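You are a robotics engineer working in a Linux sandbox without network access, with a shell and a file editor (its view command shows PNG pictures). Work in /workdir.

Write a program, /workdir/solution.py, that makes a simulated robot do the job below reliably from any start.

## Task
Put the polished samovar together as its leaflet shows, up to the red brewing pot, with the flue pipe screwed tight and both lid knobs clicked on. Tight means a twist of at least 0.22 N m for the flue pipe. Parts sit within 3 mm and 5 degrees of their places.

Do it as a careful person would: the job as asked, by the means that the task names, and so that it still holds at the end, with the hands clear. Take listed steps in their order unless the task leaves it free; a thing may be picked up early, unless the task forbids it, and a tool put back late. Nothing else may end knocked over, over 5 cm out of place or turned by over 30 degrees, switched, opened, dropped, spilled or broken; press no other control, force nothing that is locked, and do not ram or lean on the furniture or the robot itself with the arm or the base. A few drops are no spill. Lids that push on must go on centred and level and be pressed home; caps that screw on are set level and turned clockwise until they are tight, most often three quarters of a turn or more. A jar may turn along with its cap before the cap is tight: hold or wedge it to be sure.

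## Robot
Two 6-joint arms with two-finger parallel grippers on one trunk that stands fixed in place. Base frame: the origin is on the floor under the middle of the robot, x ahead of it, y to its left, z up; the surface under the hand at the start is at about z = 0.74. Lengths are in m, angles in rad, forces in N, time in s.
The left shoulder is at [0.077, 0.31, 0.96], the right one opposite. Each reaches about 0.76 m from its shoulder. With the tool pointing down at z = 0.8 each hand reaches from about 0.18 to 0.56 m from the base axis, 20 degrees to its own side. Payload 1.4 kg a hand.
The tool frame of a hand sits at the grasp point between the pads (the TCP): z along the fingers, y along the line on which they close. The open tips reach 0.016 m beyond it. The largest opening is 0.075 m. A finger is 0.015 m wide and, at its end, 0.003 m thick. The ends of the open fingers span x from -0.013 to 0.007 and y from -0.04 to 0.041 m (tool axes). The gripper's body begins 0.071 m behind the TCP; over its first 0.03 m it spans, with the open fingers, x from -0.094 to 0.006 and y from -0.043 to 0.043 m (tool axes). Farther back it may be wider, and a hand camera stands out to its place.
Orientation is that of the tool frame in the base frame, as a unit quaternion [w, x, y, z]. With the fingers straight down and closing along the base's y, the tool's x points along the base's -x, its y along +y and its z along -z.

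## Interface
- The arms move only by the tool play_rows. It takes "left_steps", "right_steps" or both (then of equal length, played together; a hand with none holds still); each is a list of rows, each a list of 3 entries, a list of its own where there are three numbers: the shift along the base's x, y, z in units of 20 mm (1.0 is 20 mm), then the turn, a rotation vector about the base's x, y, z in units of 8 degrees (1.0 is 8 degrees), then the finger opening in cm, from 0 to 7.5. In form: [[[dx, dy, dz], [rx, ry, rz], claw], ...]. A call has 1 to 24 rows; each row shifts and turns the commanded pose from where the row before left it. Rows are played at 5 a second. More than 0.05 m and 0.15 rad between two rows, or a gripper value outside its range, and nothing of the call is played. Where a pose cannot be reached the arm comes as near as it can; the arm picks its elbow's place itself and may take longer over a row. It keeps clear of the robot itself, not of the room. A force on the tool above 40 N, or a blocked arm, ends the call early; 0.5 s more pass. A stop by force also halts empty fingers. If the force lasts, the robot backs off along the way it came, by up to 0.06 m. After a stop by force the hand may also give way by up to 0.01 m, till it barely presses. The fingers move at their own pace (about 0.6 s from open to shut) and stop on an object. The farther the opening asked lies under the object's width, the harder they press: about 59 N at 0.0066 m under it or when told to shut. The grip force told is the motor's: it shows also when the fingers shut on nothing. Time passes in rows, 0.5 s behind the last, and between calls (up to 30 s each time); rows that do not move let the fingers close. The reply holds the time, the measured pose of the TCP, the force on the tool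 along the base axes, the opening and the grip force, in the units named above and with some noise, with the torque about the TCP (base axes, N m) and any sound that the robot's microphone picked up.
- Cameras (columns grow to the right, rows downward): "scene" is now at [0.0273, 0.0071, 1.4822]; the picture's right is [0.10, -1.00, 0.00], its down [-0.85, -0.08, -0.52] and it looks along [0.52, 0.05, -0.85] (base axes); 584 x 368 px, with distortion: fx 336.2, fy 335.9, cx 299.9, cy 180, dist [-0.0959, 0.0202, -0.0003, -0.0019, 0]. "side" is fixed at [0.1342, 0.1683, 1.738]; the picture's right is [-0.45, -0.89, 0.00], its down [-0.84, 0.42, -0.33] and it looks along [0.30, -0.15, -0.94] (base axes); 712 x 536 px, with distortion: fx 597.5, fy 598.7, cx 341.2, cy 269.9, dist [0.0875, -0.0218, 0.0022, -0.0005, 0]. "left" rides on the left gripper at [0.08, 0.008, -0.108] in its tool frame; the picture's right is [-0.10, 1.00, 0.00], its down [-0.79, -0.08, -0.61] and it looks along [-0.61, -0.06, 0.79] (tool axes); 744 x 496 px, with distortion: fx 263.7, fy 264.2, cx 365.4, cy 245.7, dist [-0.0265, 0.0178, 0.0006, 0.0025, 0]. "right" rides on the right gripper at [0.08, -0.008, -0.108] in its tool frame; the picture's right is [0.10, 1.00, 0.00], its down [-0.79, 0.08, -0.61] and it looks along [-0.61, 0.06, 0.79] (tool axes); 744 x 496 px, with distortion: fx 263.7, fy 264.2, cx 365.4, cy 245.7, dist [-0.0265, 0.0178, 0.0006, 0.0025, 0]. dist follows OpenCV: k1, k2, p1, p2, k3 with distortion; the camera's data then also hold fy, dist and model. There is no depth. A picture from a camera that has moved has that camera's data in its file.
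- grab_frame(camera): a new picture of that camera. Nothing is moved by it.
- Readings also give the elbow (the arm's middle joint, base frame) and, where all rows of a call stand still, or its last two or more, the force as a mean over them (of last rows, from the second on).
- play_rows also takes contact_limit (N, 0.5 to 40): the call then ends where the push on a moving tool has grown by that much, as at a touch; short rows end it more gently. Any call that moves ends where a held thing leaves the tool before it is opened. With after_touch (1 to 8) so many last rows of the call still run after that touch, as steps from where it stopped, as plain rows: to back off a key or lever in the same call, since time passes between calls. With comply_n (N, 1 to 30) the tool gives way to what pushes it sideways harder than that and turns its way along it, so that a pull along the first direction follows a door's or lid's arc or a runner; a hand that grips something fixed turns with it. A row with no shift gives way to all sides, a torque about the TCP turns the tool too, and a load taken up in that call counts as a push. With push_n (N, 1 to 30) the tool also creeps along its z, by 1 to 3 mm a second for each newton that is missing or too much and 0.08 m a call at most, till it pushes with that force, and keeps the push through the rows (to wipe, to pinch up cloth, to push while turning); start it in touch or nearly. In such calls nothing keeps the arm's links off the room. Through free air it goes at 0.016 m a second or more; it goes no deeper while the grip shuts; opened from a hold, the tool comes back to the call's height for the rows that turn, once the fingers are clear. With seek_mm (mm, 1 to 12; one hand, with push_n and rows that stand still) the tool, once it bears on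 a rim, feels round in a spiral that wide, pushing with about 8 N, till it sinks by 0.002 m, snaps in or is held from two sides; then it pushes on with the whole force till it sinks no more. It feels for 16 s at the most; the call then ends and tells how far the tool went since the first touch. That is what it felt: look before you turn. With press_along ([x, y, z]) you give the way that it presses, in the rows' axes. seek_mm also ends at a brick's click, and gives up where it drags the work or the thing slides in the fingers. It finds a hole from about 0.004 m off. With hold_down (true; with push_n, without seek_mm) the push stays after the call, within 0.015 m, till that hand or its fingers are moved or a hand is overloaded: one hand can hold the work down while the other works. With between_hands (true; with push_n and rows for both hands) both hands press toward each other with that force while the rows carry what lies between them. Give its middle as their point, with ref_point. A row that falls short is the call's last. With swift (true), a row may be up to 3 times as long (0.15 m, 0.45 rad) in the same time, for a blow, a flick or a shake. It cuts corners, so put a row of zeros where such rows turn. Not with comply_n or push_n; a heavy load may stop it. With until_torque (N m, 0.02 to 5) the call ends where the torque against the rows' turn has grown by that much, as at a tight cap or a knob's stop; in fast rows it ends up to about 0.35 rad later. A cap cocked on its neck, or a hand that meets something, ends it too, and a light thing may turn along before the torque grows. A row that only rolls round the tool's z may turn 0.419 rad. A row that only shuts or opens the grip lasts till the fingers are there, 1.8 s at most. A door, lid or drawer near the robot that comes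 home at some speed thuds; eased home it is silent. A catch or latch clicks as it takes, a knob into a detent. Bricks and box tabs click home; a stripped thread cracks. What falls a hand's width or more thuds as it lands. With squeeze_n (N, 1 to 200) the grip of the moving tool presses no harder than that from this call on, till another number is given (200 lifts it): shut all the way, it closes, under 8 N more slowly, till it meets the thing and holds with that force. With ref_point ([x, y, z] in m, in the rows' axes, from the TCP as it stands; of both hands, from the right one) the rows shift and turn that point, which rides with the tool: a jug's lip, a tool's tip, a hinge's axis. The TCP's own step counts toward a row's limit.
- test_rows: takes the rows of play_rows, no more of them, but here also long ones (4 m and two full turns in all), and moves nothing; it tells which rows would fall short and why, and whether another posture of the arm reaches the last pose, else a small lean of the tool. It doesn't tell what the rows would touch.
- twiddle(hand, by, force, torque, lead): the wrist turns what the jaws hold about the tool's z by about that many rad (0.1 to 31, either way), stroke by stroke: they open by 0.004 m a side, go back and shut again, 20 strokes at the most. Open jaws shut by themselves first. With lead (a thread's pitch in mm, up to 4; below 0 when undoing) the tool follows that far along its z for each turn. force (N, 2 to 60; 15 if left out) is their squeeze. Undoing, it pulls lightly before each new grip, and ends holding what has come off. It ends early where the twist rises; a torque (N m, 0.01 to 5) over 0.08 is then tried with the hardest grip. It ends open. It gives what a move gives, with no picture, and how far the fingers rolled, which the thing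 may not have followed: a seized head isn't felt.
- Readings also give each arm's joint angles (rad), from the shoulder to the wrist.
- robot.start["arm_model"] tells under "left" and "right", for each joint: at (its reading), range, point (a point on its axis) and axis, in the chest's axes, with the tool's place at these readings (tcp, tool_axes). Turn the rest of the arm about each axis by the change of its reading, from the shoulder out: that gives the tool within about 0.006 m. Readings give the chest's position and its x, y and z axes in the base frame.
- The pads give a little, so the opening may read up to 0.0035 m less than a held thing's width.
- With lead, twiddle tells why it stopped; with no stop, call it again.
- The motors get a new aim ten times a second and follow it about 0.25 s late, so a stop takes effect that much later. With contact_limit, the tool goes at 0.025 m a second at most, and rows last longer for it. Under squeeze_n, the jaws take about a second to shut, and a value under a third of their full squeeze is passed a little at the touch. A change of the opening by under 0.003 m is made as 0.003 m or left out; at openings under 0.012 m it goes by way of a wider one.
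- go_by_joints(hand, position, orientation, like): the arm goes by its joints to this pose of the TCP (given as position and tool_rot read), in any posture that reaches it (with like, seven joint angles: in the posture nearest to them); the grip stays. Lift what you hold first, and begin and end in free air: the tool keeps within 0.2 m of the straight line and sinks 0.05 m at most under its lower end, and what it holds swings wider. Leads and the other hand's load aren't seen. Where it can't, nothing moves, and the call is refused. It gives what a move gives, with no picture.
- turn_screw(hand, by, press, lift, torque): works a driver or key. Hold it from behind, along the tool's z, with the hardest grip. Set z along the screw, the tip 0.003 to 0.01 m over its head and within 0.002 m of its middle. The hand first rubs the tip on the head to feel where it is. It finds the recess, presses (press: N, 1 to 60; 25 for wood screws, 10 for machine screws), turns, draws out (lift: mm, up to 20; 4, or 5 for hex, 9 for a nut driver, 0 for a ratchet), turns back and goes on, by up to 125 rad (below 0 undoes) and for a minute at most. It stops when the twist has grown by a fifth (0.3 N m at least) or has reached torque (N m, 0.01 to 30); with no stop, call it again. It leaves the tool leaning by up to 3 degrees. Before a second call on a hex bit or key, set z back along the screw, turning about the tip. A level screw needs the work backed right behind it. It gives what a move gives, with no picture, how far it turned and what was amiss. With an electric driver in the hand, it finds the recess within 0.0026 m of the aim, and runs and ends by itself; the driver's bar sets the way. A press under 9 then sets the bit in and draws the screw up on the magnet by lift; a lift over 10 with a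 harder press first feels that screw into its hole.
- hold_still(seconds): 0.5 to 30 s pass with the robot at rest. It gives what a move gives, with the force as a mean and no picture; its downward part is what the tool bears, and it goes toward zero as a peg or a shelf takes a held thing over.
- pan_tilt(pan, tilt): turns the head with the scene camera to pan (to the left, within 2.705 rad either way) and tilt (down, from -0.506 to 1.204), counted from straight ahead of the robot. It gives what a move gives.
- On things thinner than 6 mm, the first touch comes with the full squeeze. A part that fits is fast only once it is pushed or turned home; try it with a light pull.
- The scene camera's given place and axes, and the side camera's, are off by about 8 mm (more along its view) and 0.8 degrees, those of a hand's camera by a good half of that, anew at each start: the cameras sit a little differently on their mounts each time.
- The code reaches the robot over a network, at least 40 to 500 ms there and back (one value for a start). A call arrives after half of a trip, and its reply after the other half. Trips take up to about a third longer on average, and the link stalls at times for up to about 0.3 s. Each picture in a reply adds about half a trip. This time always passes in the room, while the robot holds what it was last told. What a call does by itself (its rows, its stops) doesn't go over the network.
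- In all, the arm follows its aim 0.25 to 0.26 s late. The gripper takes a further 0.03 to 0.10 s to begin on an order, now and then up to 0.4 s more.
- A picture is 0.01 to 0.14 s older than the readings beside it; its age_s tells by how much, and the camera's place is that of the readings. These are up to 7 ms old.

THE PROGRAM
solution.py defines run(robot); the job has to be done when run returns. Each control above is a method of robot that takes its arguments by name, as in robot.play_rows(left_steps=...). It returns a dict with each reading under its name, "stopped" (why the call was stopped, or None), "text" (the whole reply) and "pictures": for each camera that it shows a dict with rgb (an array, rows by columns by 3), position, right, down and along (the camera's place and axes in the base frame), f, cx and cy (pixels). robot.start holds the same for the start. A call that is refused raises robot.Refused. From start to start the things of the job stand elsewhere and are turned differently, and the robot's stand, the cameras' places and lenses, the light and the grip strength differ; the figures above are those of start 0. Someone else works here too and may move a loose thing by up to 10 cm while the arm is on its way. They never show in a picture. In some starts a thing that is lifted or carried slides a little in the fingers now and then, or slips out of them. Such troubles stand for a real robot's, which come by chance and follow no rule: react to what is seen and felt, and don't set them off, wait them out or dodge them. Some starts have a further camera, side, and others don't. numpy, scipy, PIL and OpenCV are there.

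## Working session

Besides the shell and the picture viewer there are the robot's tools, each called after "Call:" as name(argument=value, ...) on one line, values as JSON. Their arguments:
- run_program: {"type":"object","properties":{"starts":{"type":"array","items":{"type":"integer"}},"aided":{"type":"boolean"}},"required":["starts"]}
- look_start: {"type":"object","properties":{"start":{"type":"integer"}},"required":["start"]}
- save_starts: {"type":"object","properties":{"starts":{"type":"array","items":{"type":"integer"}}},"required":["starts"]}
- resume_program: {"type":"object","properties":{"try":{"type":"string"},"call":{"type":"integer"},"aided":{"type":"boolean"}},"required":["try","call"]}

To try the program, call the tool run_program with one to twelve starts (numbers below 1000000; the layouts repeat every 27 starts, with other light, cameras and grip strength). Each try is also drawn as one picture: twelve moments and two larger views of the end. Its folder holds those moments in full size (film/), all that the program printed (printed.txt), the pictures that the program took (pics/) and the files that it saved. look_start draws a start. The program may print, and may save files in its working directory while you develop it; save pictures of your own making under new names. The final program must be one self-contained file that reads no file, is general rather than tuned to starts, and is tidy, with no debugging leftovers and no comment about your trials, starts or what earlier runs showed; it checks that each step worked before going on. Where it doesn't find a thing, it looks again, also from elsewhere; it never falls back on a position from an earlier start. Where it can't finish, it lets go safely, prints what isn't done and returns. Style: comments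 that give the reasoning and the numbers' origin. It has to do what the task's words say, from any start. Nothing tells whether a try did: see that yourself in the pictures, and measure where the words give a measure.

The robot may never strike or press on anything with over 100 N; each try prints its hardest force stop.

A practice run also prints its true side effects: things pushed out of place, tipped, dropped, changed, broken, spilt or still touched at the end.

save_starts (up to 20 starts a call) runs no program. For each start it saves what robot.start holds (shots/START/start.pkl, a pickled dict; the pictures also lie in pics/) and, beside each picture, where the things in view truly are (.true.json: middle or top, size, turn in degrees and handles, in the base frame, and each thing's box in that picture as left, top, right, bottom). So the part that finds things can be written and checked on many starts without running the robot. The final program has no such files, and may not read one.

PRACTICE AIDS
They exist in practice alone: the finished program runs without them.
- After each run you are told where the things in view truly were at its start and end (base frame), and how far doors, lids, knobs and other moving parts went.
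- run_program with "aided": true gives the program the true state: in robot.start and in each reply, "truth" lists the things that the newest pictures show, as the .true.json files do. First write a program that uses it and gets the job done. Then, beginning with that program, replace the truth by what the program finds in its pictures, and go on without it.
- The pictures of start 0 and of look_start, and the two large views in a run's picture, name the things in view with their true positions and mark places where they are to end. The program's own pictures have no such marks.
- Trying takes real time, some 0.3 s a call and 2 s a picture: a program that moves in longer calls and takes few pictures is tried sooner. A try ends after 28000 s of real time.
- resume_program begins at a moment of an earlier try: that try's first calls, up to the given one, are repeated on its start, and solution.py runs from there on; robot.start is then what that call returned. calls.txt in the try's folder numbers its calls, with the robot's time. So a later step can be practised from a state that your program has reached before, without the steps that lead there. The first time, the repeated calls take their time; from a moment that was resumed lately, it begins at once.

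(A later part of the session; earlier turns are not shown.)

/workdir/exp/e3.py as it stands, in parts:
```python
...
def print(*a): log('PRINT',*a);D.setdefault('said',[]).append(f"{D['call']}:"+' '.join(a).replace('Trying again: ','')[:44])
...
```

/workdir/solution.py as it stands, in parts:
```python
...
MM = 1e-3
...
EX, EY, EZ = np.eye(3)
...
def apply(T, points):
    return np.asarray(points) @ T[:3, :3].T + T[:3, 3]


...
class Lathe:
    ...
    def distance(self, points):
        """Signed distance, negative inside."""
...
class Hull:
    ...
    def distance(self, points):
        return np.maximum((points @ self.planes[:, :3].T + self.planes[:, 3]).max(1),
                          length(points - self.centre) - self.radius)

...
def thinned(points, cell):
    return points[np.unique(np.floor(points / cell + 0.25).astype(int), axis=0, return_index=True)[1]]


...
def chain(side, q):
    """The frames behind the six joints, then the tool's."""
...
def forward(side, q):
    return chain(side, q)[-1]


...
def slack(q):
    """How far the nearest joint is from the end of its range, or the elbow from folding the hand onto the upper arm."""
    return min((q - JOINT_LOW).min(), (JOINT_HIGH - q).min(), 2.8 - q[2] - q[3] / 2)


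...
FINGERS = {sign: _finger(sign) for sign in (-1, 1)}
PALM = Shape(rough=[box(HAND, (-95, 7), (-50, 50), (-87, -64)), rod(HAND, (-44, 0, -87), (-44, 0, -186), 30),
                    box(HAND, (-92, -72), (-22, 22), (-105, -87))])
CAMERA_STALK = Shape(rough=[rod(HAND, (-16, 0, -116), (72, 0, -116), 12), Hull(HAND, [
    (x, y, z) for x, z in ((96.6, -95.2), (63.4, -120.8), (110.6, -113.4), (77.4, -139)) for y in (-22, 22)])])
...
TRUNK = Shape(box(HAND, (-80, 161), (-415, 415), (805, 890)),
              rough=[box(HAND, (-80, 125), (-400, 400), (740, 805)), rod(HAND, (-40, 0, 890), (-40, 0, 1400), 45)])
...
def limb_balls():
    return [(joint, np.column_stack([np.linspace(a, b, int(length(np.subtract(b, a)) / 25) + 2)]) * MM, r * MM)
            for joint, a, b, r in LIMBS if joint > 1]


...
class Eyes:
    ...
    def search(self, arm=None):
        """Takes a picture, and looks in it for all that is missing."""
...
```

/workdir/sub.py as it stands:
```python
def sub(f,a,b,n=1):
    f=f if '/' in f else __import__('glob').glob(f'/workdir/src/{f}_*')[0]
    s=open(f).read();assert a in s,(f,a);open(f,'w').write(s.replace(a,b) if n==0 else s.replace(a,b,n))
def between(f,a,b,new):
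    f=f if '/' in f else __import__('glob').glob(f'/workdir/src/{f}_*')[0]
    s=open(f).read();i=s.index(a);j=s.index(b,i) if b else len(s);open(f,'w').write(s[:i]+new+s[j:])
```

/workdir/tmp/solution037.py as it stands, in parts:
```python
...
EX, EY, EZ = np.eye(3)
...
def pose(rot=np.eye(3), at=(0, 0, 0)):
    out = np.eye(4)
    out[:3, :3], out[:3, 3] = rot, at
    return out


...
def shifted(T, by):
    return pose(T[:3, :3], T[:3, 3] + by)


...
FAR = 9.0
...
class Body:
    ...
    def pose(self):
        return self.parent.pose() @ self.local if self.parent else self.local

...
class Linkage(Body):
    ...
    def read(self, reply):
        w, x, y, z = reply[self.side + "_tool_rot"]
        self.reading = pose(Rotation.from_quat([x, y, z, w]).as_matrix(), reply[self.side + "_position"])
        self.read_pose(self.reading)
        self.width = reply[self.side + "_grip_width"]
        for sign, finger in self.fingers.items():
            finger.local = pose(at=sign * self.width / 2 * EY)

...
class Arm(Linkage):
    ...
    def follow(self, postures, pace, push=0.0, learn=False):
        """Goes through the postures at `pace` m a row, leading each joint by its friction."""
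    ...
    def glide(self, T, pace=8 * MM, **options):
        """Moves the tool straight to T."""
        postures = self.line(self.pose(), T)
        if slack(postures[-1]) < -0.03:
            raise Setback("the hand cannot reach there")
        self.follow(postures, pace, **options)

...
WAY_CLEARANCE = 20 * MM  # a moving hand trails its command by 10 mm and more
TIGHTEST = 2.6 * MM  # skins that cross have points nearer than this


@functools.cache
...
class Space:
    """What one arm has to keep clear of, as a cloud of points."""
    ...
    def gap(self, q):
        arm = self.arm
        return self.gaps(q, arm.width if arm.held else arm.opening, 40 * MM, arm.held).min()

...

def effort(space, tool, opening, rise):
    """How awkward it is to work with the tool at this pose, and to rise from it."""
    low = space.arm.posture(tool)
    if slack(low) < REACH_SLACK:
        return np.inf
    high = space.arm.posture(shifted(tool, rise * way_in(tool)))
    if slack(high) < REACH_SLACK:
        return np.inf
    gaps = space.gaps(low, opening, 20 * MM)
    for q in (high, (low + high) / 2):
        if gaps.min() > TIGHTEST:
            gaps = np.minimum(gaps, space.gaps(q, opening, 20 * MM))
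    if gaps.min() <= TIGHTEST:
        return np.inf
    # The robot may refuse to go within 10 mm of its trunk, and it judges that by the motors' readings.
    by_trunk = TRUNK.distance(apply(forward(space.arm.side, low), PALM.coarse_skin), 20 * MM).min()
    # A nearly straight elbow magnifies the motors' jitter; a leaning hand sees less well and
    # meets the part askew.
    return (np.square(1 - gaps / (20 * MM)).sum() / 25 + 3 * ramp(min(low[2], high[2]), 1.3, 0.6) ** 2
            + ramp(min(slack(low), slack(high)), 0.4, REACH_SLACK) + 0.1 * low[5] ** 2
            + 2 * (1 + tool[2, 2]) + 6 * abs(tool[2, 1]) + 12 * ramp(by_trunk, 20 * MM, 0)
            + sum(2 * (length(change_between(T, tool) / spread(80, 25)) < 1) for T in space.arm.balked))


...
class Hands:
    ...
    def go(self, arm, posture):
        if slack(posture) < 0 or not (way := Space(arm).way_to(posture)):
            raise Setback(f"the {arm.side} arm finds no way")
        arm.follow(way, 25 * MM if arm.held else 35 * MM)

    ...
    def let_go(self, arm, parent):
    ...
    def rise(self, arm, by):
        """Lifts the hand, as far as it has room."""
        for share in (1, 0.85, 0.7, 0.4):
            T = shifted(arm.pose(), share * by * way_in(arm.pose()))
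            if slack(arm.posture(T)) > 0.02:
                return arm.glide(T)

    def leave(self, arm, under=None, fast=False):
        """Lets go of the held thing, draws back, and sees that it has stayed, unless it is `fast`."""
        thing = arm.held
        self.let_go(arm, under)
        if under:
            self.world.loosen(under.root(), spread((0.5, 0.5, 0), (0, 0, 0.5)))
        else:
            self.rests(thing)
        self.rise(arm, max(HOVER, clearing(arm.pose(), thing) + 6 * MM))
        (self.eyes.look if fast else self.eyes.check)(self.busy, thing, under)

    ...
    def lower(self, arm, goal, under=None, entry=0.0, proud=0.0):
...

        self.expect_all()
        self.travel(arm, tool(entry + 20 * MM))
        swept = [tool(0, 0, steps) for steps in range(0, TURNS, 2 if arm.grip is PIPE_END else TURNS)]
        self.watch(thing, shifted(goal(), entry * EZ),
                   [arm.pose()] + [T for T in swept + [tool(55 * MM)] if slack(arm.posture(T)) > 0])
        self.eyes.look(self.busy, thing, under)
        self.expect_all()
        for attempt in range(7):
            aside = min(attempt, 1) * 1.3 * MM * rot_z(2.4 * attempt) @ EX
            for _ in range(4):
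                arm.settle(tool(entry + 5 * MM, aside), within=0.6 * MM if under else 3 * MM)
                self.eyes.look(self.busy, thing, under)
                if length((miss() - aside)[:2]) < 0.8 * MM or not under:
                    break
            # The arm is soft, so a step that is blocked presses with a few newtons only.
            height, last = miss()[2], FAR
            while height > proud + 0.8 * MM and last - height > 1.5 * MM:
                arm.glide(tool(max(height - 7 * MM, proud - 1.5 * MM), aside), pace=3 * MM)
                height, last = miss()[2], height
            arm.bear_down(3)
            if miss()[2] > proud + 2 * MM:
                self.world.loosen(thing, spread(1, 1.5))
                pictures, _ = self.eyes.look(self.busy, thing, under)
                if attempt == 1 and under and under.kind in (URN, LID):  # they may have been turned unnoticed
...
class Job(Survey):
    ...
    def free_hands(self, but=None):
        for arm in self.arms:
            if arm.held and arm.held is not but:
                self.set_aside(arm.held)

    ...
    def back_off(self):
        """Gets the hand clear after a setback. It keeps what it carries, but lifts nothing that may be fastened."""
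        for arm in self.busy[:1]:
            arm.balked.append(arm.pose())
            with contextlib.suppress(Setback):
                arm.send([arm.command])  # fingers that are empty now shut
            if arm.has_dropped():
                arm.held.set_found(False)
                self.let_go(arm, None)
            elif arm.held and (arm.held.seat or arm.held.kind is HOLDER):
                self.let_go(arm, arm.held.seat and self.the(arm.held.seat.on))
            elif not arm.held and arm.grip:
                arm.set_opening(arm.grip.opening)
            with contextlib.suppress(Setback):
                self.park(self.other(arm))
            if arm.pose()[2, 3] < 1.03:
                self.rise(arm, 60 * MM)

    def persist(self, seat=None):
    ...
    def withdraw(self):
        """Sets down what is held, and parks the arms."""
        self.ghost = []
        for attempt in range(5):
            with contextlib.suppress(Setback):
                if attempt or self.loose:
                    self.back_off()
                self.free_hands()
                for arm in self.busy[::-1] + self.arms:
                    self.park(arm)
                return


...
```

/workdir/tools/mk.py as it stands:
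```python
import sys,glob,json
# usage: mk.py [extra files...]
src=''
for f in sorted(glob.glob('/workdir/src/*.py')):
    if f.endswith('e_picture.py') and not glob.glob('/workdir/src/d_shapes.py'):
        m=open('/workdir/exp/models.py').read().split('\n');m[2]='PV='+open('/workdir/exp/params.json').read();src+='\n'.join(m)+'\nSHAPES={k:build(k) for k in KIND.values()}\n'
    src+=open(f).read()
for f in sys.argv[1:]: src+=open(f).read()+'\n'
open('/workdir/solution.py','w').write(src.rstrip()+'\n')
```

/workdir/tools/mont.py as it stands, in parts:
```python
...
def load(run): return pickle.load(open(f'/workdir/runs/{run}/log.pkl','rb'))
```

View /workdir/tmp/a.png

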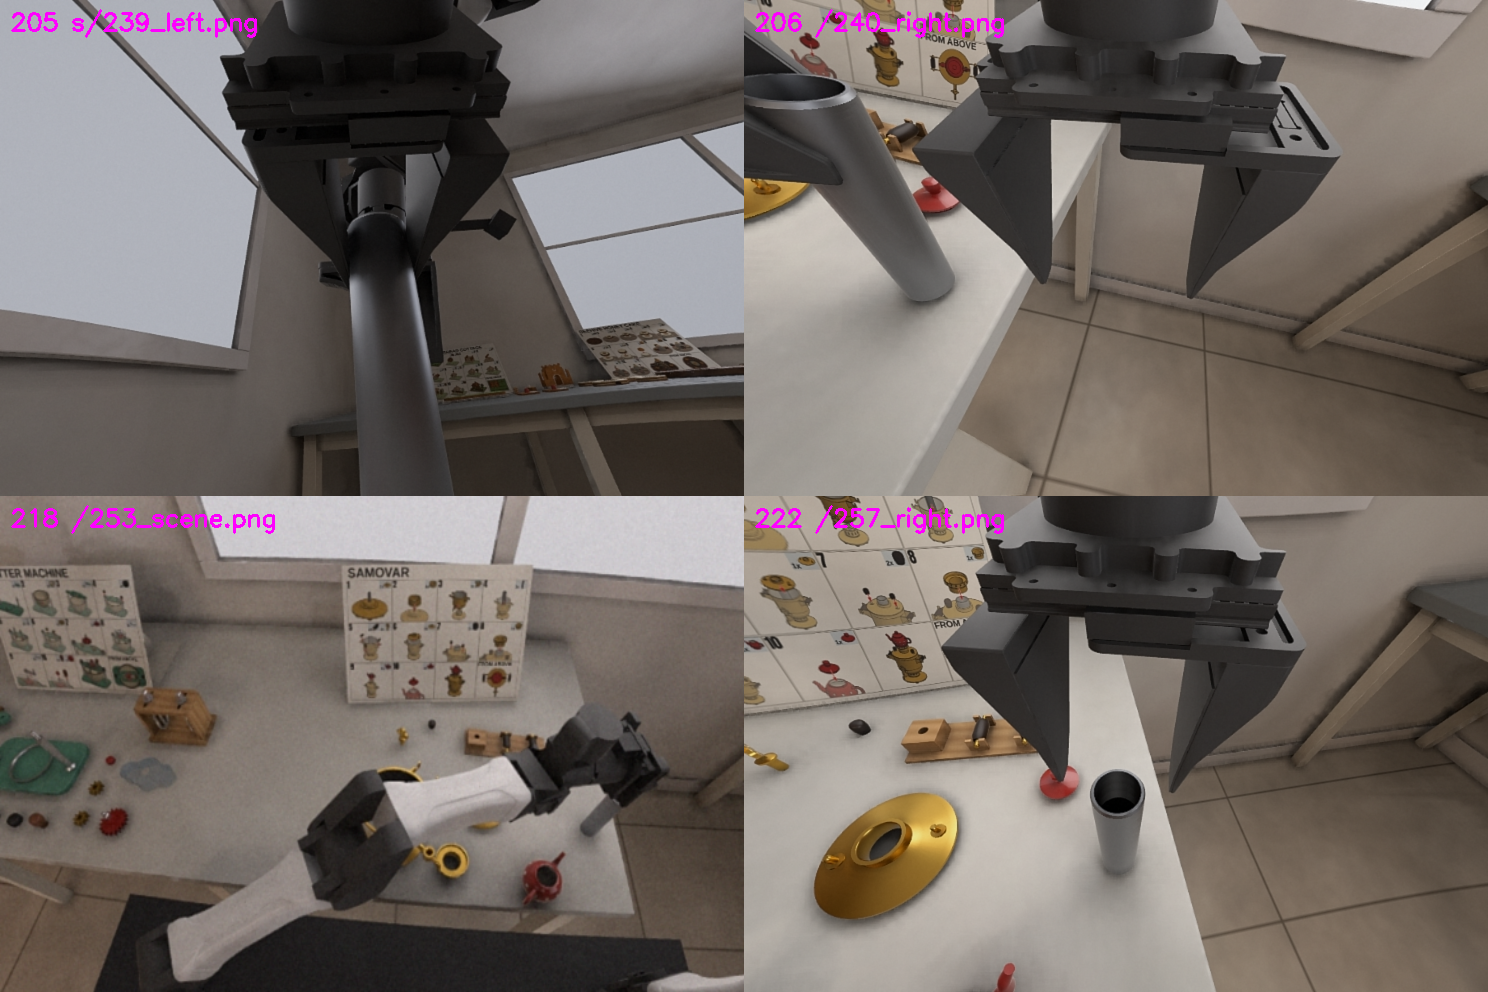

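```bash
cd /workdir && python - <<'EOF'
import glob,re,collections,numpy as np
Y=collections.defaultdict(list);E=collections.defaultdict(list)
for f in sorted(glob.glob('runs/0[2-4]*/log.txt')):
    r=int(f.split('/')[1][:3])
    if r<28: continue
    t=open(f).read()
    if 'Giving up' in t or 'state_12cap' not in str(glob.glob(f[:-7]+'state_12*')): continue
    for m in re.finditer(r'END (\w+) \[([^\]]*)\] yaw (-?\d+) tilt (\S+)',t):
        Y[m[1]].append(int(m[3]));E[m[1]].append(np.linalg.norm([float(x) for x in m[2].split()]))
for k in Y:
    print(k,len(Y[k]),'yaw',dict(sorted(collections.Counter(np.abs(Y[k]).tolist()).items())),'mean %.1f'%np.mean(Y[k]),'pos max',np.sort(E[k])[-4:].round(1))
EOF
for f in runs/03[0-6]*/log.txt; do grep -h "SITS key" $f | head -1 | sed 's/.*SITS key//' | tr '\n' ' '; grep -h "END key" $f | sed 's/.*END key//'; done | grep yaw | head -60
```

```text
ring 64 yaw {0: 64} mean 0.0 pos max [1.4 1.4 1.4 1.4]
urn 64 yaw {0: 64} mean 0.0 pos max [1.8 1.9 1.9 2.1]
pipe 64 yaw {0: 64} mean 0.0 pos max [0. 0. 0. 0.]
key 64 yaw {0: 32, 1: 25, 2: 7} mean 0.1 pos max [2.3 2.4 2.7 2.8]
handle 128 yaw {0: 128} mean 0.0 pos max [2.8 3.  3.3 3.6]
lid 64 yaw {0: 36, 1: 28} mean 0.2 pos max [1.4 1.4 1.4 1.4]
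knob 128 yaw {0: 128} mean 0.0 pos max [1.7 1.8 2.2 2.4]
crown 64 yaw {0: 64} mean 0.0 pos max [1.4 1.4 1.4 1.4]
pot 64 yaw {0: 47, 1: 16, 14: 1} mean 0.1 pos max [2.2 2.2 2.2 2.3]
cap 64 yaw {0: 64} mean 0.0 pos max [2.2 2.2 2.3 3.2]
foot 64 yaw {0: 26, 1: 20, 2: 9, 3: 4, 4: 1, 6: 1, 8: 1, 10: 1, 20: 1} mean 0.1 pos max [0. 0. 0. 0.]
 [-252.7  359.3  -74. ] yaw -56 tilt 0
 [-0.6 -0.2 -0.1  0.1  0.4 -0.4]  [0.4 0.2 0. ] yaw 0 tilt 0
 [-0.3 -0.4 -0.3 -0.2  0.6  0.9]  [-1.1 -1.9  0. ] yaw 1 tilt 0
 [-0.3 -0.4 -0.2 -1.2  0.5 -0.4]  [0.3 0.1 0. ] yaw 0 tilt 0
 [ 0.3 -0.4 -0.2 -0.3 -0.1 -1.1]  [0.4 0.2 0. ] yaw 0 tilt 0
 [ 0.4 -0.1 -0.4 -0.7 -0.5  0.4]  [ 0.6 -1.   0. ] yaw 2 tilt 0
 [-0.9 -0.2 -0.3 -0.4  0.9  0.6]  [-0.9 -1.   0. ] yaw 0 tilt 0
 [-0.9 -0.9 -0.6 -0.8  0.8 -0.2]  [-0.2 -0.3  0. ] yaw -1 tilt 0
 [-0.1 -0.3 -0.1 -0.3 -0.1 -0.6]  [-0.9  0.4  0. ] yaw 1 tilt 0
 [ 0.4  0.3 -0.4  0.4  0.1 -0.4]  [-0.  -0.4  0. ] yaw 0 tilt 0
 [-0.1 -0.6  0.2  0.1  1.3  0.1]  [-0.1 -0.3  0. ] yaw -1 tilt 0
 [-0.5  0.4  0.9 -0.6  0.   0.2]  [-1.   0.3  0. ] yaw 0 tilt 0
 [ 0.  -0.1 -0.3  0.3  0.4 -0. ]  [-0.4  0.9  0. ] yaw 0 tilt 0
 [-0.3 -0.2 -0.3 -0.9  0.3  1.1]  [-2.  -0.5  0. ] yaw 1 tilt 0
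 [-0.3  0.1 -0.   0.3 -0.8  0.7]  [-0.3 -0.4  0. ] yaw 2 tilt 0
 [ 0.2 -0.4 -0.4 -0.4  0.5  0.6]  [0.9 1.7 0. ] yaw 1 tilt 0
 [-1.1 -0.5 -0.4 -0.9  0.3 -0.3]  [0.8 0.4 0. ] yaw 1 tilt 0
 [384. 275. -74.] yaw 13 tilt 0
 [-0.7  0.4 -0.2 -0.   0.6 -0.2]  [ 0.9 -0.7  0. ] yaw 0 tilt 0
 [-0.1  0.5 -0.1 -0.2 -0.1 -1.3]  [2.4 0.4 0. ] yaw -1 tilt 0
 [-0.3 -0.6 -0.3 -0.2 -0.1 -0.4]  [-1.8  0.9  0. ] yaw 0 tilt 0
 [-0.7  0.4 -0.3  0.4  0.7 -0.9]  [0.5 0.3 0. ] yaw 0 tilt 0
 [-0.3 -0.5 -0.1 -0.5  0.5 -0.2]  [-0.5 -1.9  0. ] yaw 0 tilt 0
 [-0.5 -0.2 -0.9  0.4  0.6  0.7]  [0.5 0.3 0. ] yaw 2 tilt 0
 [-0.5  0.4 -0.4  0.6  0.1 -0.4]  [-1.2 -0.4  0. ] yaw -1 tilt 0
 [-0.4 -0.6 -0.5 -0.7 -0.1 -0.6]  [-2.2  0.5  0. ] yaw 0 tilt 0
 [-0.4 -0.4 -0.4 -0.6 -0.2  0.3]  [-1.7 -0.3  0. ] yaw 0 tilt 0
 [-0.2 -0.4 -0.1  0.   0.   0. ]  [0.1 1.4 0. ] yaw 1 tilt 0
 [-0.4 -0.9 -0.2 -0.4 -0.2 -1.1]  [-1.   0.3  0. ] yaw 0 tilt 0
 [ 0.3 -0.2 -0.1  0.2  0.5 -0.5]  [-0.4  0.9  0. ] yaw 0 tilt 0
 [ 0.1  0.1 -0.2  0.2  0.7  0.7]  [ 0.7 -0.   0. ] yaw 2 tilt 0
 [ 0.7  0.  -0.2  0.5  0.1 -0.5]  [-1.6 -0.3  0. ] yaw -1 tilt 0
 [-0.  -0.7 -0.2 -0.1  0.3  0.2]  [-1.8  0.9  0. ] yaw 0 tilt 0
 [-0.4 -0.7 -0.2 -0.7 -0.6  1.2]  [-2.  -1.8  0. ] yaw 1 tilt 0
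 [ 0.7 -0.3 -0.6  0.3 -0.3 -0.2]  [-0.9  0.4  0. ] yaw 0 tilt 0
 [ 0.5  0.3 -0.4  0.3 -0.2 -0.4]  [-0.7  1.3  0. ] yaw 0 tilt 0
 [-0.3  0.2 -0.6  0.5  0.  -0.2]  [ 0.4 -1.1  0. ] yaw 0 tilt 0
 [-0.6  0.1 -0.1 -0.5  0.2 -1.6]  [-0.7  0.4  0. ] yaw -1 tilt 0
 [ 0.2 -0.  -0.4  0.2  0.2 -0.5]  [1.2 1.  0. ] yaw 0 tilt 0
 [ 0.6 -0.  -0.1  0.4 -0.2 -1.7]  [ 1.5 -1.6  0. ] yaw -1 tilt 0
 [ 0.1 -0.3 -0.1  0.3 -0.8 -0.2]  [-0.4 -0.5  0. ] yaw 1 tilt 0
 [ 0.2  0.8  0.   0.3  0.2 -0.7]  [-1.6 -0.3  0. ] yaw 0 tilt 0
 [ 0.4 -0.1 -0.2  0.5  0.2 -0.3]  [-0.2  0.   0. ] yaw 0 tilt 0
 [-0.4  0.7  0.1  0.7  0.3 -0.3]  [-2.1  1.9  0. ] yaw -1 tilt 0
 [-0.3  0.1 -0.   0.8  0.2 -0. ]  [-1.7 -0.3  0. ] yaw 0 tilt 0
 [ 0.8 -0.3 -0.2 -0.6 -0.2  1.1]  [0.6 0.4 0. ] yaw 2 tilt 0
 [ 0.   0.7 -0.2  0.7 -0.1  0.3]  [0.7 0.4 0. ] yaw 0 tilt 0
 [-0.  -0.6 -0.2  0.2 -0.2 -0.5]  [-1.   0.3  0. ] yaw 0 tilt 0
 [-0.9 -0.6 -0.2 -0.6  0.3 -0. ]  [ 0.4 -1.1  0. ] yaw 0 tilt 0
 [ 1.   0.8 -0.6  0.3 -0.9  0.3]  [-0.9  0.4  0. ] yaw 1 tilt 0
 [ 0.2  0.8 -0.1  0.5 -0.4  0.3]  [-0.5 -0.6  0. ] yaw 0 tilt 0
 [-0.  -0.6 -0.5 -0.7 -0.4 -0.1]  [-0.4 -0.5  0. ] yaw 1 tilt 0
 [-0.7 -0.7  0.  -0.9  0.3 -0. ]  [-1.7 -0.3  0. ] yaw -1 tilt 0
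 [ 0.4 -0.1 -0.1  0.2 -0.1  0.4]  [-0.5 -0.6  0. ] yaw 0 tilt 0
 [ 0.   0.1 -0.1  0.4  0.2 -0.9]  [0.5 1.6 0. ] yaw -2 tilt 0
 [-0.6  0.2 -0.2  0.3 -0.4 -0.3]  [-0.5 -0.6  0. ] yaw -1 tilt 0
 [-0.5 -1.  -0.2 -0.9  1.1 -0. ]  [-0.1 -0.3  0. ] yaw -1 tilt 0
 [ 0.9  0.1 -0.8 -0.3 -0.4  0.1]  [ 0.6 -0.3  0. ] yaw 0 tilt 0
 [ 0.6  1.1 -0.4  1.  -0.   0.3]  [-0.4 -0.5  0. ] yaw 0 tilt 0
 [-0.4 -0.5  0. ] yaw 1 tilt 0
```

```bash
cd /workdir && export OMP_NUM_THREADS=1 && python - <<'EOF'
exec(open('solution.py').read())
import pickle,re
CAM=thinned(CAMERA_STALK.skin,8*MM);print(len(CAM),len(PALM.coarse_skin),len(thinned(PALM.skin,15*MM)))
def gaps(side,q):
    fr=chain(side,q)
    g=min((TRUNK.distance(apply(fr[jn],pts),0.3)-r).min() for jn,pts,r in limb_balls())
    gp=TRUNK.distance(apply(fr[-1],PALM.coarse_skin),0.3).min()
    gf=min(TRUNK.distance(apply(fr[-1],FINGERS[s].coarse_skin+s*.0375*EY),0.3).min() for s in (1,-1))
    gc=TRUNK.distance(apply(fr[-1],CAM),0.3).min()
    return np.array([g,gp,gf,gc])*1e3
bad=[]
for f in ['runs/020_start1','runs/020_start4','runs/047_start3']:
  for side,qs,t in pickle.load(open(f+'/tests.pkl','rb')):
    m=re.search(r'row (\d+): ([^;]*);',t)
    k=int(m[1]) if m else len(qs)
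    if m and 'body' in m[2] and forward(side,qs[k])[2,3]<1.1 and slack(qs[k])>0: bad.append(gaps(side,qs[k]))
bad=np.array(bad)
np.set_printoptions(precision=0,suppress=True,linewidth=200)
for i,n in enumerate(['limb','palm','finger','cam']):
    o=np.delete(bad,i,1).min(1)>15
    print(n,'alone:',np.sort(bad[o,i])[::-1])
print('all min',np.sort(bad.min(1))[::-1][:40])
EOF
cat tools/fake.py | head -60
```

```text
275 157 244
limb alone: [151. 104.  86.  75. -18. -18.]
palm alone: [66. 34. 32. 23.]
finger alone: [ 29.  24.  23.  22.  13.  12.  12.  12.  11.   9.   9.   9.   9.   9.   8.   8.   8.   7.   6.   6.   6.   5.   5.   5.   4.   4.   4.   2.   2.   1.   1.   1.   1.   1.   1.   1.   0.   0.  -0.
  -0.  -0.  -0.  -1.  -1.  -2.  -3.  -4.  -6.  -9. -11. -22.]
cam alone: [ 77.  43.  21.  16.  -2.  -7.  -7. -11. -14. -15. -17. -17. -18. -20. -20. -23. -26. -26. -29. -32. -32. -42.]
all min [24. 23. 21. 16. 13. 13. 13. 12. 12. 12. 11. 10.  9.  9.  9.  9.  9.  8.  8.  8.  8.  8.  8.  7.  6.  6.  6.  6.  5.  5.  5.  5.  4.  4.  4.  4.  4.  4.  4.  3.]
"""Kinematic dry run with perfect eyes: python tools/fake.py "starts" """
import sys,os,pickle;os.environ['OMP_NUM_THREADS']=os.environ['OPENBLAS_NUM_THREADS']='1';sys.path.insert(0,'/workdir/tools');import lay
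os.makedirs('/workdir/tmp/fake',exist_ok=True);os.chdir('/workdir/tmp/fake')
exec(compile(open('/workdir/solution.py').read(),'/workdir/solution.py','exec'))
class Fake:
    class Refused(Exception): pass
    def __init__(s,n):
        s.start=pickle.load(open(f'/workdir/shots/{n}/start.pkl','rb'));s.truth=lay.full(n);s.r={k:v for k,v in s.start.items() if k!='pictures'};s.T={};s.t=0
        for h in SIDES:
            w,x,y,z=s.r[h+'_tool_rot'];s.T[h]=pose(Rotation.from_quat([x,y,z,w]).as_matrix(),s.r[h+'_position'])
    def pan_tilt(s,**k): return s.play_rows()
    hold_still=pan_tilt
    def grab_frame(s,camera): return dict(pictures={camera:s.start['pictures'][camera]})
    def play_rows(s,**k):
        for h in SIDES:
            for sh,ro,c in k.get(h+'_steps',[]):
                assert length(sh)*.02<.05 and length(ro)*8*DEG<.15,(sh,ro)
                s.T[h]=pose(rot_of(np.array(ro)*8*DEG)@s.T[h][:3,:3],s.T[h][:3,3]+np.array(sh)*.02);s.r[h+'_grip_width']=max(c/100,D.get('w',0));s.t+=.2
            x,y,z,w=Rotation.from_matrix(s.T[h][:3,:3]).as_quat();s.r[h+'_tool_rot']=[w,x,y,z];s.r[h+'_position']=s.T[h][:3,3];s.r[h+'_moment']=[0,0,.6 if D['call']>D.get('sc',0)+25 else .07]
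        s.t+=1;return dict(s.r,t=s.t,stopped=None,text='')
Arm.FRICTION=np.zeros(6);Arm.STIFFNESS=Arm.STIFFNESS*1e6;Arm.BACKLASH=0
World._fit=lambda *a:(.7,50)
def picture(s,arm=None):
    p=type('P',(),{})();p.camera=arm.camera if arm else s.head_camera;return p
World.in_plain_view=lambda *a:False
Eyes.picture=picture;Poll.count=lambda s,*a,**k:setattr(s,'lead',9) or True
class Search:
    def __init__(s,w,p): s.w=w;s.picture=p
    def clutter(s): return []
    def table_edges(s): return [(o,max(t.middle()[:2]@o for t in s.w.things)+e) for o,e in zip(np.array([[1,0],[0,1],[-1,0],[0,-1]]),(.1,.15,.02,.04))]
    def find(s,t):
        w=s.w;truth=D['robot'].r.truth;name={v:k for k,v in KIND.items()}.get(nm(t));hs=[u for u in truth if u['name']=='samovar handle']
        c=[u for u in truth if u['name']==name and not any(o.found and o.kind is t.kind and length(o.middle()-u['centre'])<.01 for o in w.things)]
        if t.kind is HOLDER and not c: c=[dict(min(hs,key=lambda u:np.dot(u['centre'],rot_z(u['yaw']*DEG)[:,0])),name='polishing holder',tilt=0,foot_top_z=[.74])]
        if t.kind is LEAFLET:
            lf=[u for u in truth if u['name']=='samovar leaflet'];c,yaw=(lf[0]['centre'],lf[0]['yaw']) if lf else ([max(u['centre'][0] for u in truth if u['name'] in KIND and u['centre'][1]>-.1)+.16,.13],-90)
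            T=pose(rot_z((yaw+90)*DEG),[*c[:2],.74])@pose(at=[-.096,0,0])
        else: T=D.pop('fallen') if t.strayed else true_pose(c[0])
        w.reset(t,None,T,spread(1,1));t.set_found(True)
hook(Hands,'grasp',before=lambda s,t,m:D.update(w=m.grip.width));hook(Hands,'screw_tight',before=lambda *a:D.update(sc=D['call']))
def dry(n):
    D.update(moves=[],said=[],call=0);t0=time.process_time()
    try: _run(Spy(Fake(n)))
    except Exception:
        import traceback;_print(traceback.format_exc()[-700:])
    _print(n,'cpu %.0f sim %.0f'%(time.process_time()-t0,D['t']),' '.join(D['moves']),sorted({s.split(':',1)[1] for s in D['said']}),flush=True)
if __name__=='__main__':
    for n in eval(sys.argv[1]): dry(n)
```

```bash
cd /workdir && cp -r src tmp/src037 && python - <<'EOF'
from sub import *
sub('i','''def effort(space, tool, opening, rise):''','''def trunk_gap(side, q):
    """The robot may refuse to go within 10 mm of its trunk, and it judges that by the motors' readings."""
    return TRUNK.distance(apply(forward(side, q), HAND_BODY), 20 * MM).min()


def effort(space, tool, opening, rise):''')
sub('i','''    # The robot may refuse to go within 10 mm of its trunk, and it judges that by the motors' readings.
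    by_trunk = TRUNK.distance(apply(forward(space.arm.side, low), PALM.coarse_skin), 20 * MM).min()
''','''    by_trunk = min(trunk_gap(space.arm.side, q) for q in (low, high))
''')
sub('i','''TIGHTEST = 2.6 * MM  # skins that cross have points nearer than this
''','''TIGHTEST = 2.6 * MM  # skins that cross have points nearer than this
HAND_BODY = np.vstack([PALM.coarse_skin, thinned(CAMERA_STALK.skin, 8 * MM)])
''')
sub('k','''    def leave(self, arm, under=None, fast=False):''','''    def get_clear(self, arm):
        """Lifts the hand after a setback. Close to the trunk the robot may refuse that; it then goes forward first."""
        try:
            self.rise(arm, 60 * MM)
        except Setback:
            if trunk_gap(arm.side, arm.command) > 15 * MM:
                raise
            ahead = [shifted(arm.pose(), np.array([20, y, z]) * MM) for y in (-15, 0, 15) for z in (3, 20)]
            arm.follow([max(map(arm.posture, ahead), key=Space(arm).gap)], 4 * MM)
            self.rise(arm, 60 * MM)

    def unload(self, arm):
        """Lowers the held thing right where it is, till it meets something, and lets go."""
        space, last = Space(arm), FAR
        with contextlib.suppress(Setback):
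            while 3 * MM < (gap := space.gap(arm.q)) and (height := arm.pose()[2, 3]) < last - 1 * MM:
                arm.glide(shifted(arm.pose(), -gap * EZ), pace=4 * MM)
                last = height
        self.let_go(arm, None)
        self.get_clear(arm)

    def leave(self, arm, under=None, fast=False):''')
sub('m','''                self.rise(arm, 60 * MM)
''','''                self.get_clear(arm)
''')
sub('m','''        for attempt in range(5):
            with contextlib.suppress(Setback):
                if attempt or self.loose:
                    self.back_off()
                self.free_hands()
''','''        for attempt in range(7):
            with contextlib.suppress(Setback):
                for arm in self.arms:
                    if arm.held and attempt > 3:  # it could not be carried to a free place
                        self.unload(arm)
                if attempt or self.loose:
                    self.back_off()
                self.free_hands()
''')
EOF
python tools/mk.py exp/dev.py exp/e3.py && export OMP_NUM_THREADS=1 && (timeout 550 python tools/fake.py "[3,18]" > tmp/f1.txt 2>&1 & timeout 550 python tools/fake.py "[23,21,2]" > tmp/f2.txt 2>&1; wait; cut -c1-420 tmp/f1.txt tmp/f2.txt)
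```

```text
3 cpu 20 sim 967 key:r0 foot:l0 ring:l1 crown:l0 urn:l0 pipe:l5 pipe:l2 pipe:l1 handle:l5 holder:l1 handle:l7 key:r5 lid:l1 knob:l1 knob:l1 crown:l0 pot:l4 cap:l4 []
18 cpu 24 sim 1049 lid:l0 pipe:l0 foot:l1 ring:l1 crown:r0 knob:l11 urn:l2 pipe:l3 pipe:l1 handle:r4 handle:r4 key:l2 key:l1 lid:l1 knob:l2 knob:l1 crown:l0 pot:r2 cap:r1 []
23 cpu 18 sim 927 crown:l0 foot:l0 ring:l1 lid:r0 urn:l1 pipe:l5 pipe:l2 pipe:l1 handle:r4 handle:r4 key:r4 lid:r1 knob:l3 knob:l1 crown:l0 pot:l1 cap:r5 []
21 cpu 18 sim 841 ring:l1 knob:l2 foot:l1 ring:l1 urn:l0 pipe:l4 pipe:l1 handle:r4 handle:r4 key:r4 lid:r1 knob:l1 knob:l2 crown:l1 pot:r2 cap:r1 []
2 cpu 18 sim 839 crown:l0 foot:l0 ring:l1 urn:l0 pipe:l3 pipe:l2 pipe:l1 handle:r4 handle:r4 key:l4 key:l1 lid:r1 knob:l1 knob:l2 crown:l1 pot:l0 cap:r1 []
```

Call:
run_program(starts=[138,131,136,139], aided=true)

```text
start 138: the program ran to its end; ended at 1560 s after 967 calls; force stops 0; side effects: none; picture: runs/048_start138/film.png
truly, at the start (base frame, m): samovar foot middle [0.481, 0.178, 0.776], turned 138.0 degrees; vent ring middle [0.337, 0.138, 0.752], turned 67.0 degrees; samovar urn middle [0.371, 0.367, 0.796], turned -13.0 degrees; tap key middle [0.385, 0.067, 0.767], turned -4.0 degrees; samovar handle middle [0.684, 0.186, 0.757], turned -40.0 degrees; samovar handle middle [0.729, 0.147, 0.757], turned -40.0 degrees; samovar lid middle [0.599, 0.081, 0.753], turned -50.0 degrees; samovar crown middle [0.447, 0.023, 0.754], turned -45.0 degrees; red brewing pot middle [0.566, -0.116, 0.769], turned -24.0 degrees; brewing pot lid middle [0.685, 0.007, 0.754], turned 112.0 degrees; flue pipe middle [0.221, 0.24, 0.757], turned -71.0 degrees; lid knob middle [0.542, 0.321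, 0.749], turned -94.0 degrees; lid knob middle [0.527, 0.429, 0.749], turned 122.0 degrees
truly, at the end (base frame, m): samovar foot middle [0.376, 0.108, 0.776], turned 105.0 degrees; vent ring middle [0.375, 0.108, 0.782], turned 63.0 degrees; samovar urn middle [0.35, 0.122, 0.843], turned -117.0 degrees; tap key middle [0.298, 0.148, 0.841], turned -117.0 degrees; samovar handle middle [0.338, 0.037, 0.877], turned -117.0 degrees; samovar handle middle [0.411, 0.181, 0.877], turned -117.0 degrees; samovar lid middle [0.375, 0.108, 0.906], turned -118.0 degrees; samovar crown middle [0.375, 0.108, 0.933], turned -70.0 degrees; red brewing pot middle [0.375, 0.109, 0.97], turned -117.0 degrees; brewing pot lid middle [0.375, 0.108, 1.006], turned 130.0 degrees; flue pipe middle [0.376, 0.108, 0.866], turned 132.0 degrees; lid knob middle [0.396, 0.147, 0.916], turned -61.0 degrees; lid knob middle [0.355, 0.069, 0.916], turned 4.0 degrees; paddle beater middle [0.216, 0.64, 0.809], turned -45.0 degrees; beater holder middle [0.188, 0.668, 0.792], turned -45.0 degrees; gear cover middle [0.074, 0.597, 0.754], turned -45.0 degrees
CHECK foot:0.0mm,-18d,t0 cpu 86 ['258:the right hand falls short']

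start 131: the program ran to its end; ended at 1266 s after 863 calls; force stops 0; side effects: none; picture: runs/048_start131/film.png
truly, at the start (base frame, m): samovar foot middle [0.47, 0.116, 0.776], turned -78.0 degrees; vent ring middle [0.552, 0.384, 0.752], turned -116.0 degrees; samovar urn middle [0.352, 0.34, 0.796], turned -155.0 degrees; tap key middle [0.601, -0.253, 0.767], turned -152.0 degrees; samovar handle middle [0.555, -0.119, 0.757], turned -90.0 degrees; samovar handle middle [0.555, -0.179, 0.757], turned -90.0 degrees; samovar lid middle [0.438, -0.036, 0.753], turned -93.0 degrees; samovar crown middle [0.313, 0.107, 0.754], turned 179.0 degrees; red brewing pot middle [0.312, -0.216, 0.769], turned -12.0 degrees; brewing pot lid middle [0.723, -0.139, 0.754], turned -179.0 degrees; flue pipe middle [0.605, 0.172, 0.757], turned -81.0 degrees; lid knob middle [0.555, 0.28, 0.749], turned -35.0 degrees; lid knob middle [0.297, 0.18, 0.749], turned 43.0 degrees; polishing holder middle [0.555, -0.118, 0.753], turned -90.0 degrees
truly, at the end (base frame, m): samovar foot middle [0.326, 0.041, 0.776], turned -99.0 degrees; vent ring middle [0.325, 0.042, 0.782], turned -139.0 degrees; samovar urn middle [0.307, 0.019, 0.843], turned -38.0 degrees; tap key middle [0.272, -0.027, 0.841], turned -40.0 degrees; samovar handle middle [0.388, -0.009, 0.877], turned -38.0 degrees; samovar handle middle [0.261, 0.092, 0.877], turned -39.0 degrees; samovar lid middle [0.326, 0.041, 0.906], turned -39.0 degrees; samovar crown middle [0.325, 0.041, 0.933], turned 171.0 degrees; red brewing pot middle [0.325, 0.041, 0.97], turned -38.0 degrees; brewing pot lid middle [0.325, 0.042, 1.006], turned -142.0 degrees; flue pipe middle [0.326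, 0.041, 0.866], turned -65.0 degrees; lid knob middle [0.36, 0.013, 0.916], turned -74.0 degrees; lid knob middle [0.292, 0.068, 0.916], turned -25.0 degrees; large gear middle [0.315, 0.705, 0.764], turned -90.0 degrees; gear cover middle [0.425, 0.67, 0.754], turned -90.0 degrees
OK 1.8 cpu 84 ['562:stopped in row 8 (left hand): the held thing', '594:stopped in row 7 (left hand): the held thing']

start 136: the program ran to its end; ended at 1106 s after 774 calls; force stops 0; side effects: none; picture: runs/048_start136/film.png
truly, at the start (base frame, m): samovar foot middle [0.461, 0.005, 0.776], turned -21.0 degrees; vent ring middle [0.341, 0.15, 0.752], turned 63.0 degrees; samovar urn middle [0.334, 0.301, 0.796], turned -93.0 degrees; tap key middle [0.357, -0.394, 0.767], turned 20.0 degrees; samovar handle middle [0.533, -0.199, 0.757], turned -92.0 degrees; samovar handle middle [0.531, -0.259, 0.757], turned -92.0 degrees; samovar lid middle [0.365, -0.159, 0.753], turned -92.0 degrees; samovar crown middle [0.231, -0.134, 0.754], turned -60.0 degrees; red brewing pot middle [0.285, -0.331, 0.769], turned -87.0 degrees; brewing pot lid middle [0.446, -0.343, 0.754], turned 114.0 degrees; flue pipe middle [0.283, 0.024, 0.757], turned -166.0 degrees; lid knob middle [0.464, 0.161, 0.749], turned 129.0 degrees; lid knob middle [0.444, -0.285, 0.749], turned -92.0 degrees; polishing holder middle [0.533, -0.199, 0.753], turned -92.0 degrees
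truly, at the end (base frame, m): samovar foot middle [0.344, 0.036, 0.776], turned -69.0 degrees; vent ring middle [0.345, 0.036, 0.782], turned 71.0 degrees; samovar urn middle [0.325, 0.015, 0.843], turned -41.0 degrees; tap key middle [0.287, -0.027, 0.841], turned 138.0 degrees; samovar handle middle [0.405, -0.016, 0.877], turned -41.0 degrees; samovar handle middle [0.282, 0.09, 0.877], turned -41.0 degrees; samovar lid middle [0.344, 0.035, 0.906], turned -41.0 degrees; samovar crown middle [0.345, 0.035, 0.933], turned 48.0 degrees; red brewing pot middle [0.344, 0.035, 0.97], turned -41.0 degrees; brewing pot lid middle [0.345, 0.035, 1.006], turned 177.0 degrees; flue pipe middle [0.344, 0.036, 0.866], turned 105.0 degrees; lid knob middle [0.311, 0.064, 0.916], turned 103.0 degrees; lid knob middle [0.377, 0.006, 0.916], turned -73.0 degrees; large gear middle [0.265, 0.605, 0.764], turned -90.0 degrees; gear cover middle [0.375, 0.57, 0.754], turned -90.0 degrees; paddle beater middle [0.505, 0.58, 0.809], turned -90.0 degrees
CHECK foot:0.0mm,-28d,t0 cpu 83 ['388:stopped in row 6 (left hand): the held thing']

start 139: the program ran to its end; ended at 1300 s after 750 calls; force stops 0; side effects: none; picture: runs/048_start139/film.png
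truly, at the start (base frame, m): samovar foot middle [0.453, -0.009, 0.776], turned -92.0 degrees; vent ring middle [0.312, -0.005, 0.752], turned 21.0 degrees; samovar urn middle [0.45, 0.284, 0.796], turned -156.0 degrees; tap key middle [0.555, 0.013, 0.767], turned -128.0 degrees; samovar handle middle [0.565, -0.223, 0.757], turned -93.0 degrees; samovar handle middle [0.562, -0.283, 0.757], turned -93.0 degrees; samovar lid middle [0.427, -0.156, 0.753], turned -80.0 degrees; samovar crown middle [0.295, -0.094, 0.754], turned 77.0 degrees; red brewing pot middle [0.268, -0.258, 0.769], turned 138.0 degrees; brewing pot lid middle [0.477, -0.323, 0.754], turned -145.0 degrees; flue pipe middle [0.442, 0.105, 0.757], turned 3.0 degrees; lid knob middle [0.281, 0.181, 0.749], turned -43.0 degrees; lid knob middle [0.606, -0.053, 0.749], turned -31.0 degrees; polishing holder middle [0.565, -0.222, 0.753], turned -93.0 degrees
truly, at the end (base frame, m): samovar foot middle [0.341, 0.019, 0.776], turned -100.0 degrees; vent ring middle [0.341, 0.019, 0.782], turned 24.0 degrees; samovar urn middle [0.321, -0.002, 0.843], turned -41.0 degrees; tap key middle [0.285, -0.045, 0.841], turned -41.0 degrees; samovar handle middle [0.401, -0.033, 0.877], turned -41.0 degrees; samovar handle middle [0.279, 0.073, 0.877], turned -41.0 degrees; samovar lid middle [0.341, 0.019, 0.906], turned -41.0 degrees; samovar crown middle [0.341, 0.018, 0.933], turned 96.0 degrees; red brewing pot middle [0.342, 0.018, 0.97], turned -40.0 degrees; brewing pot lid middle [0.342, 0.018, 1.006], turned -96.0 degrees; flue pipe middle [0.341, 0.019, 0.866], turned -86.0 degrees; lid knob middle [0.308, 0.047, 0.916], turned 6.0 degrees; lid knob middle [0.375, -0.01, 0.916], turned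 48.0 degrees; large gear middle [0.315, 0.605, 0.764], turned -90.0 degrees; gear cover middle [0.425, 0.57, 0.754], turned -90.0 degrees
OK 1.6 cpu 74 []
```

```bash
cd /workdir && cat tools/lg.sh && sh tools/lg.sh 48 138 225 275 200
```

```text
#!/bin/bash
# lg.sh RUN START from to [width] [grep -v pattern]
awk -v a=$3 -v b=$4 '{n=substr($1,2)+0} n>=a&&n<=b' /workdir/runs/$(printf %03d $((10#$1)))_start$2/log.txt | grep -vE "${6:-^$}" | sed -E 's/ +/ /g; s/^\[([0-9]+) [0-9]+s\]/\1/' | cut -c1-${5:-170}
225 look l foot74 key69 | urn q73 d4.0,7.1 [380.2 401. 780.1] t1.3 true [376. 368.] [776. 893.] t1 y-20.0
225 way l 2 [-0.7 0.3 1.7 1.2 0. 1. ]
226 VIEW urn right d 0.35 el 24 apart [91] cpu 0.2
226 way r 1 [ 0.7 -0.3 2.3 0.1 0.2 -0.3]
229 look lr pipe75 key72 hold78 lid66 | foot q78 d0.1,0.1 [373.8 110.8 740. ] t0.1 true [378. 106.] [740. 812.] t0 y119.0 | urn q72 d0.1,0.1 [370.4 109.9 822.9] t0.8 true [351. 119.] [821. 937.] t1 y-
230 glide l err [-2.8 -0.9 -0.8] z 809.2 [-0.7, 0.6, -3.1] L 
231 glide l err [-2.1 0.6 -2.2] z 807.9 [-3.5, 2.0, -6.6] L 
232 glide l err [-2. -0.4 -1.8] z 808.3 [1.0, -1.3, -5.2] L 
233 glide l err [ 0.9 -0.6 1.7] z 811.8 [2.5, -3.0, -3.9] L 
234 glide l err [-0.5 0.1 -0.3] z 809.8 [-2.6, 2.4, -4.4] L 
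236 look lr pipe76 key70 hold78 lid65 | foot q75 d0.1,0.1 [373.8 111. 740.1] t0.1 true [378. 106.] [740. 812.] t0 y119.0 | urn q72 d0.1,0.0 [372.2 111.3 810.3] t0.1 true [352. 121.] [810. 923.] t0 y-1
237 glide l err [ 0.1 -1.1 -1.7] z 808.4 [-2.7, 1.6, -5.0] L 
238 glide l err [ 0.7 -0.1 -1.1] z 809.0 [1.8, -1.8, -5.4] L 
239 glide l err [ 1. -1.6 2. ] z 812.1 [2.6, -2.2, -3.6] L 
240 glide l err [ 0.8 -0.5 -0.4] z 809.6 [-0.1, -0.5, -3.3] L 
242 look lr pipe75 key73 hold78 lid65 | foot q75 d0.1,0.0 [373.8 111. 740.1] t0.1 true [378. 106.] [740. 812.] t0 y119.0 | urn q72 d0.0,0.0 [373.1 110.9 809.7] t0.2 true [353. 120.] [810. 922.] t0 y-1
243 glide l err [-0.7 0.5 -0.5] z 802.2 [-0.5, -0.5, -2.5] 
244 glide l err [-0.7 0.8 0.9] z 796.1 [0.1, 0.4, -1.8] 
245 glide l err [-0.5 0.2 0.1] z 789.2 [0.0, 1.0, -2.8] 
246 glide l err [-0.8 -0.1 1.3] z 786.9 [-0.1, -0.1, -1.2] 
247 bear 3 z 786.0 [0.8, -0.9, 1.3]
250 opening 30.0 width 30.1 0.0
251 glide l err [-0.4 0.4 2.7] z 934.8 [-0.2, -0.8, -1.7] 
253 look lr pipe70 key75 hold78 lid65 | foot q74 d0.1,0.1 [373.8 111. 740.1] t0.1 true [378. 106.] [740. 812.] t0 y119.0 | urn q73 d2.0,0.5 [372.5 111.6 787. ] t0.2 true [352. 121.] [787. 899.] t0 y-1
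253 SITS urn [ 0.2 -1.3 -0.1 0. -0.2 0.1]
253 SITS urn [ 0.2 -1.3 -0.1 0. -0.2 0.1]
253 === STATE 3pipe cpu 33
254 look s urn66 pipe68 foot79 pot62 lid82 key71
254 MOVE pipe right cost 13.4 tilt 43 w 34 from [217.2 245.2] to [334. 343.9 757. ]
254 way l 1 [ 1.3 -0.1 1.8 1.2 0. 0. ]
256 way r 2 [ 1.2 0.8 1.5 0.1 -0.5 -0.5]
257 TEXT right hand out of reach, approached as far as the arm can: row 13 (row 13: the arm would meet the robot's body; short by 0.024 m and 0.0 rad)
258 PRINT Trying again: the right hand falls short
260 opening 44.0 width 44.1 0.0
261 glide r err [ 0.4 -0.3 -1.8] z 920.3 [-2.7, -3.8, -2.9] 
262 look s urn65 pipe74 hold74 pot65 lid72 crow71 hand66 hand66 cap79 knob80
262 MOVE pipe right cost 13.3 tilt 43 w 34 from [217.2 245.2] to [334. 343.9 757. ]
262 way r 1 [ 1.2 0.8 1.5 0.1 -0.5 -0.5]
264 look r urn37 pipe80 key64
265 glide r err [0.9 0.3 1.4] z 797.0 [0.0, -1.0, 1.8] L 
266 look r urn39 key63 crow49 | pipe q80 d0.1,0.1 [194.9 309.4 757.2] t90.0 true [221. 240.] [740. 774.] t90 y-71.0
267 TEXT right joints allow a turn about the tool's z of: [1.047, 0.0]
267 glide r err [-0.2 -1.7 -2.4] z 763.9 [-0.8, -1.9, 1.8] L 
268 glide r err [-0. 1.1 0.3] z 766.7 [-0.1, -0.4, -0.8] L 
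269 glide r err [-0.2 0.7 0.1] z 766.5 [1.9, 2.0, -1.5] L 
272 opening 24.0 width 33.3 49.0
273 glide r err [-1.1 -3.9 -6.9] z 790.4 [-0.5, -0.4, -3.0] 
274 look r urn25 key63 crow71 | pipe q78 d1.6,0.8 [193.3 305.2 789.6] t89.0 true [219. 236.] [773. 809.] t89 y160.0
274 way r 1 [1.2 1. 1.2 0. 0.1 0.1]
275 VIEW pipe left d 0.22 el 50 apart [114] cpu 0.0
275 way l 1 [0.1 0.9 1.3 1.2 0.1 0.6]
```

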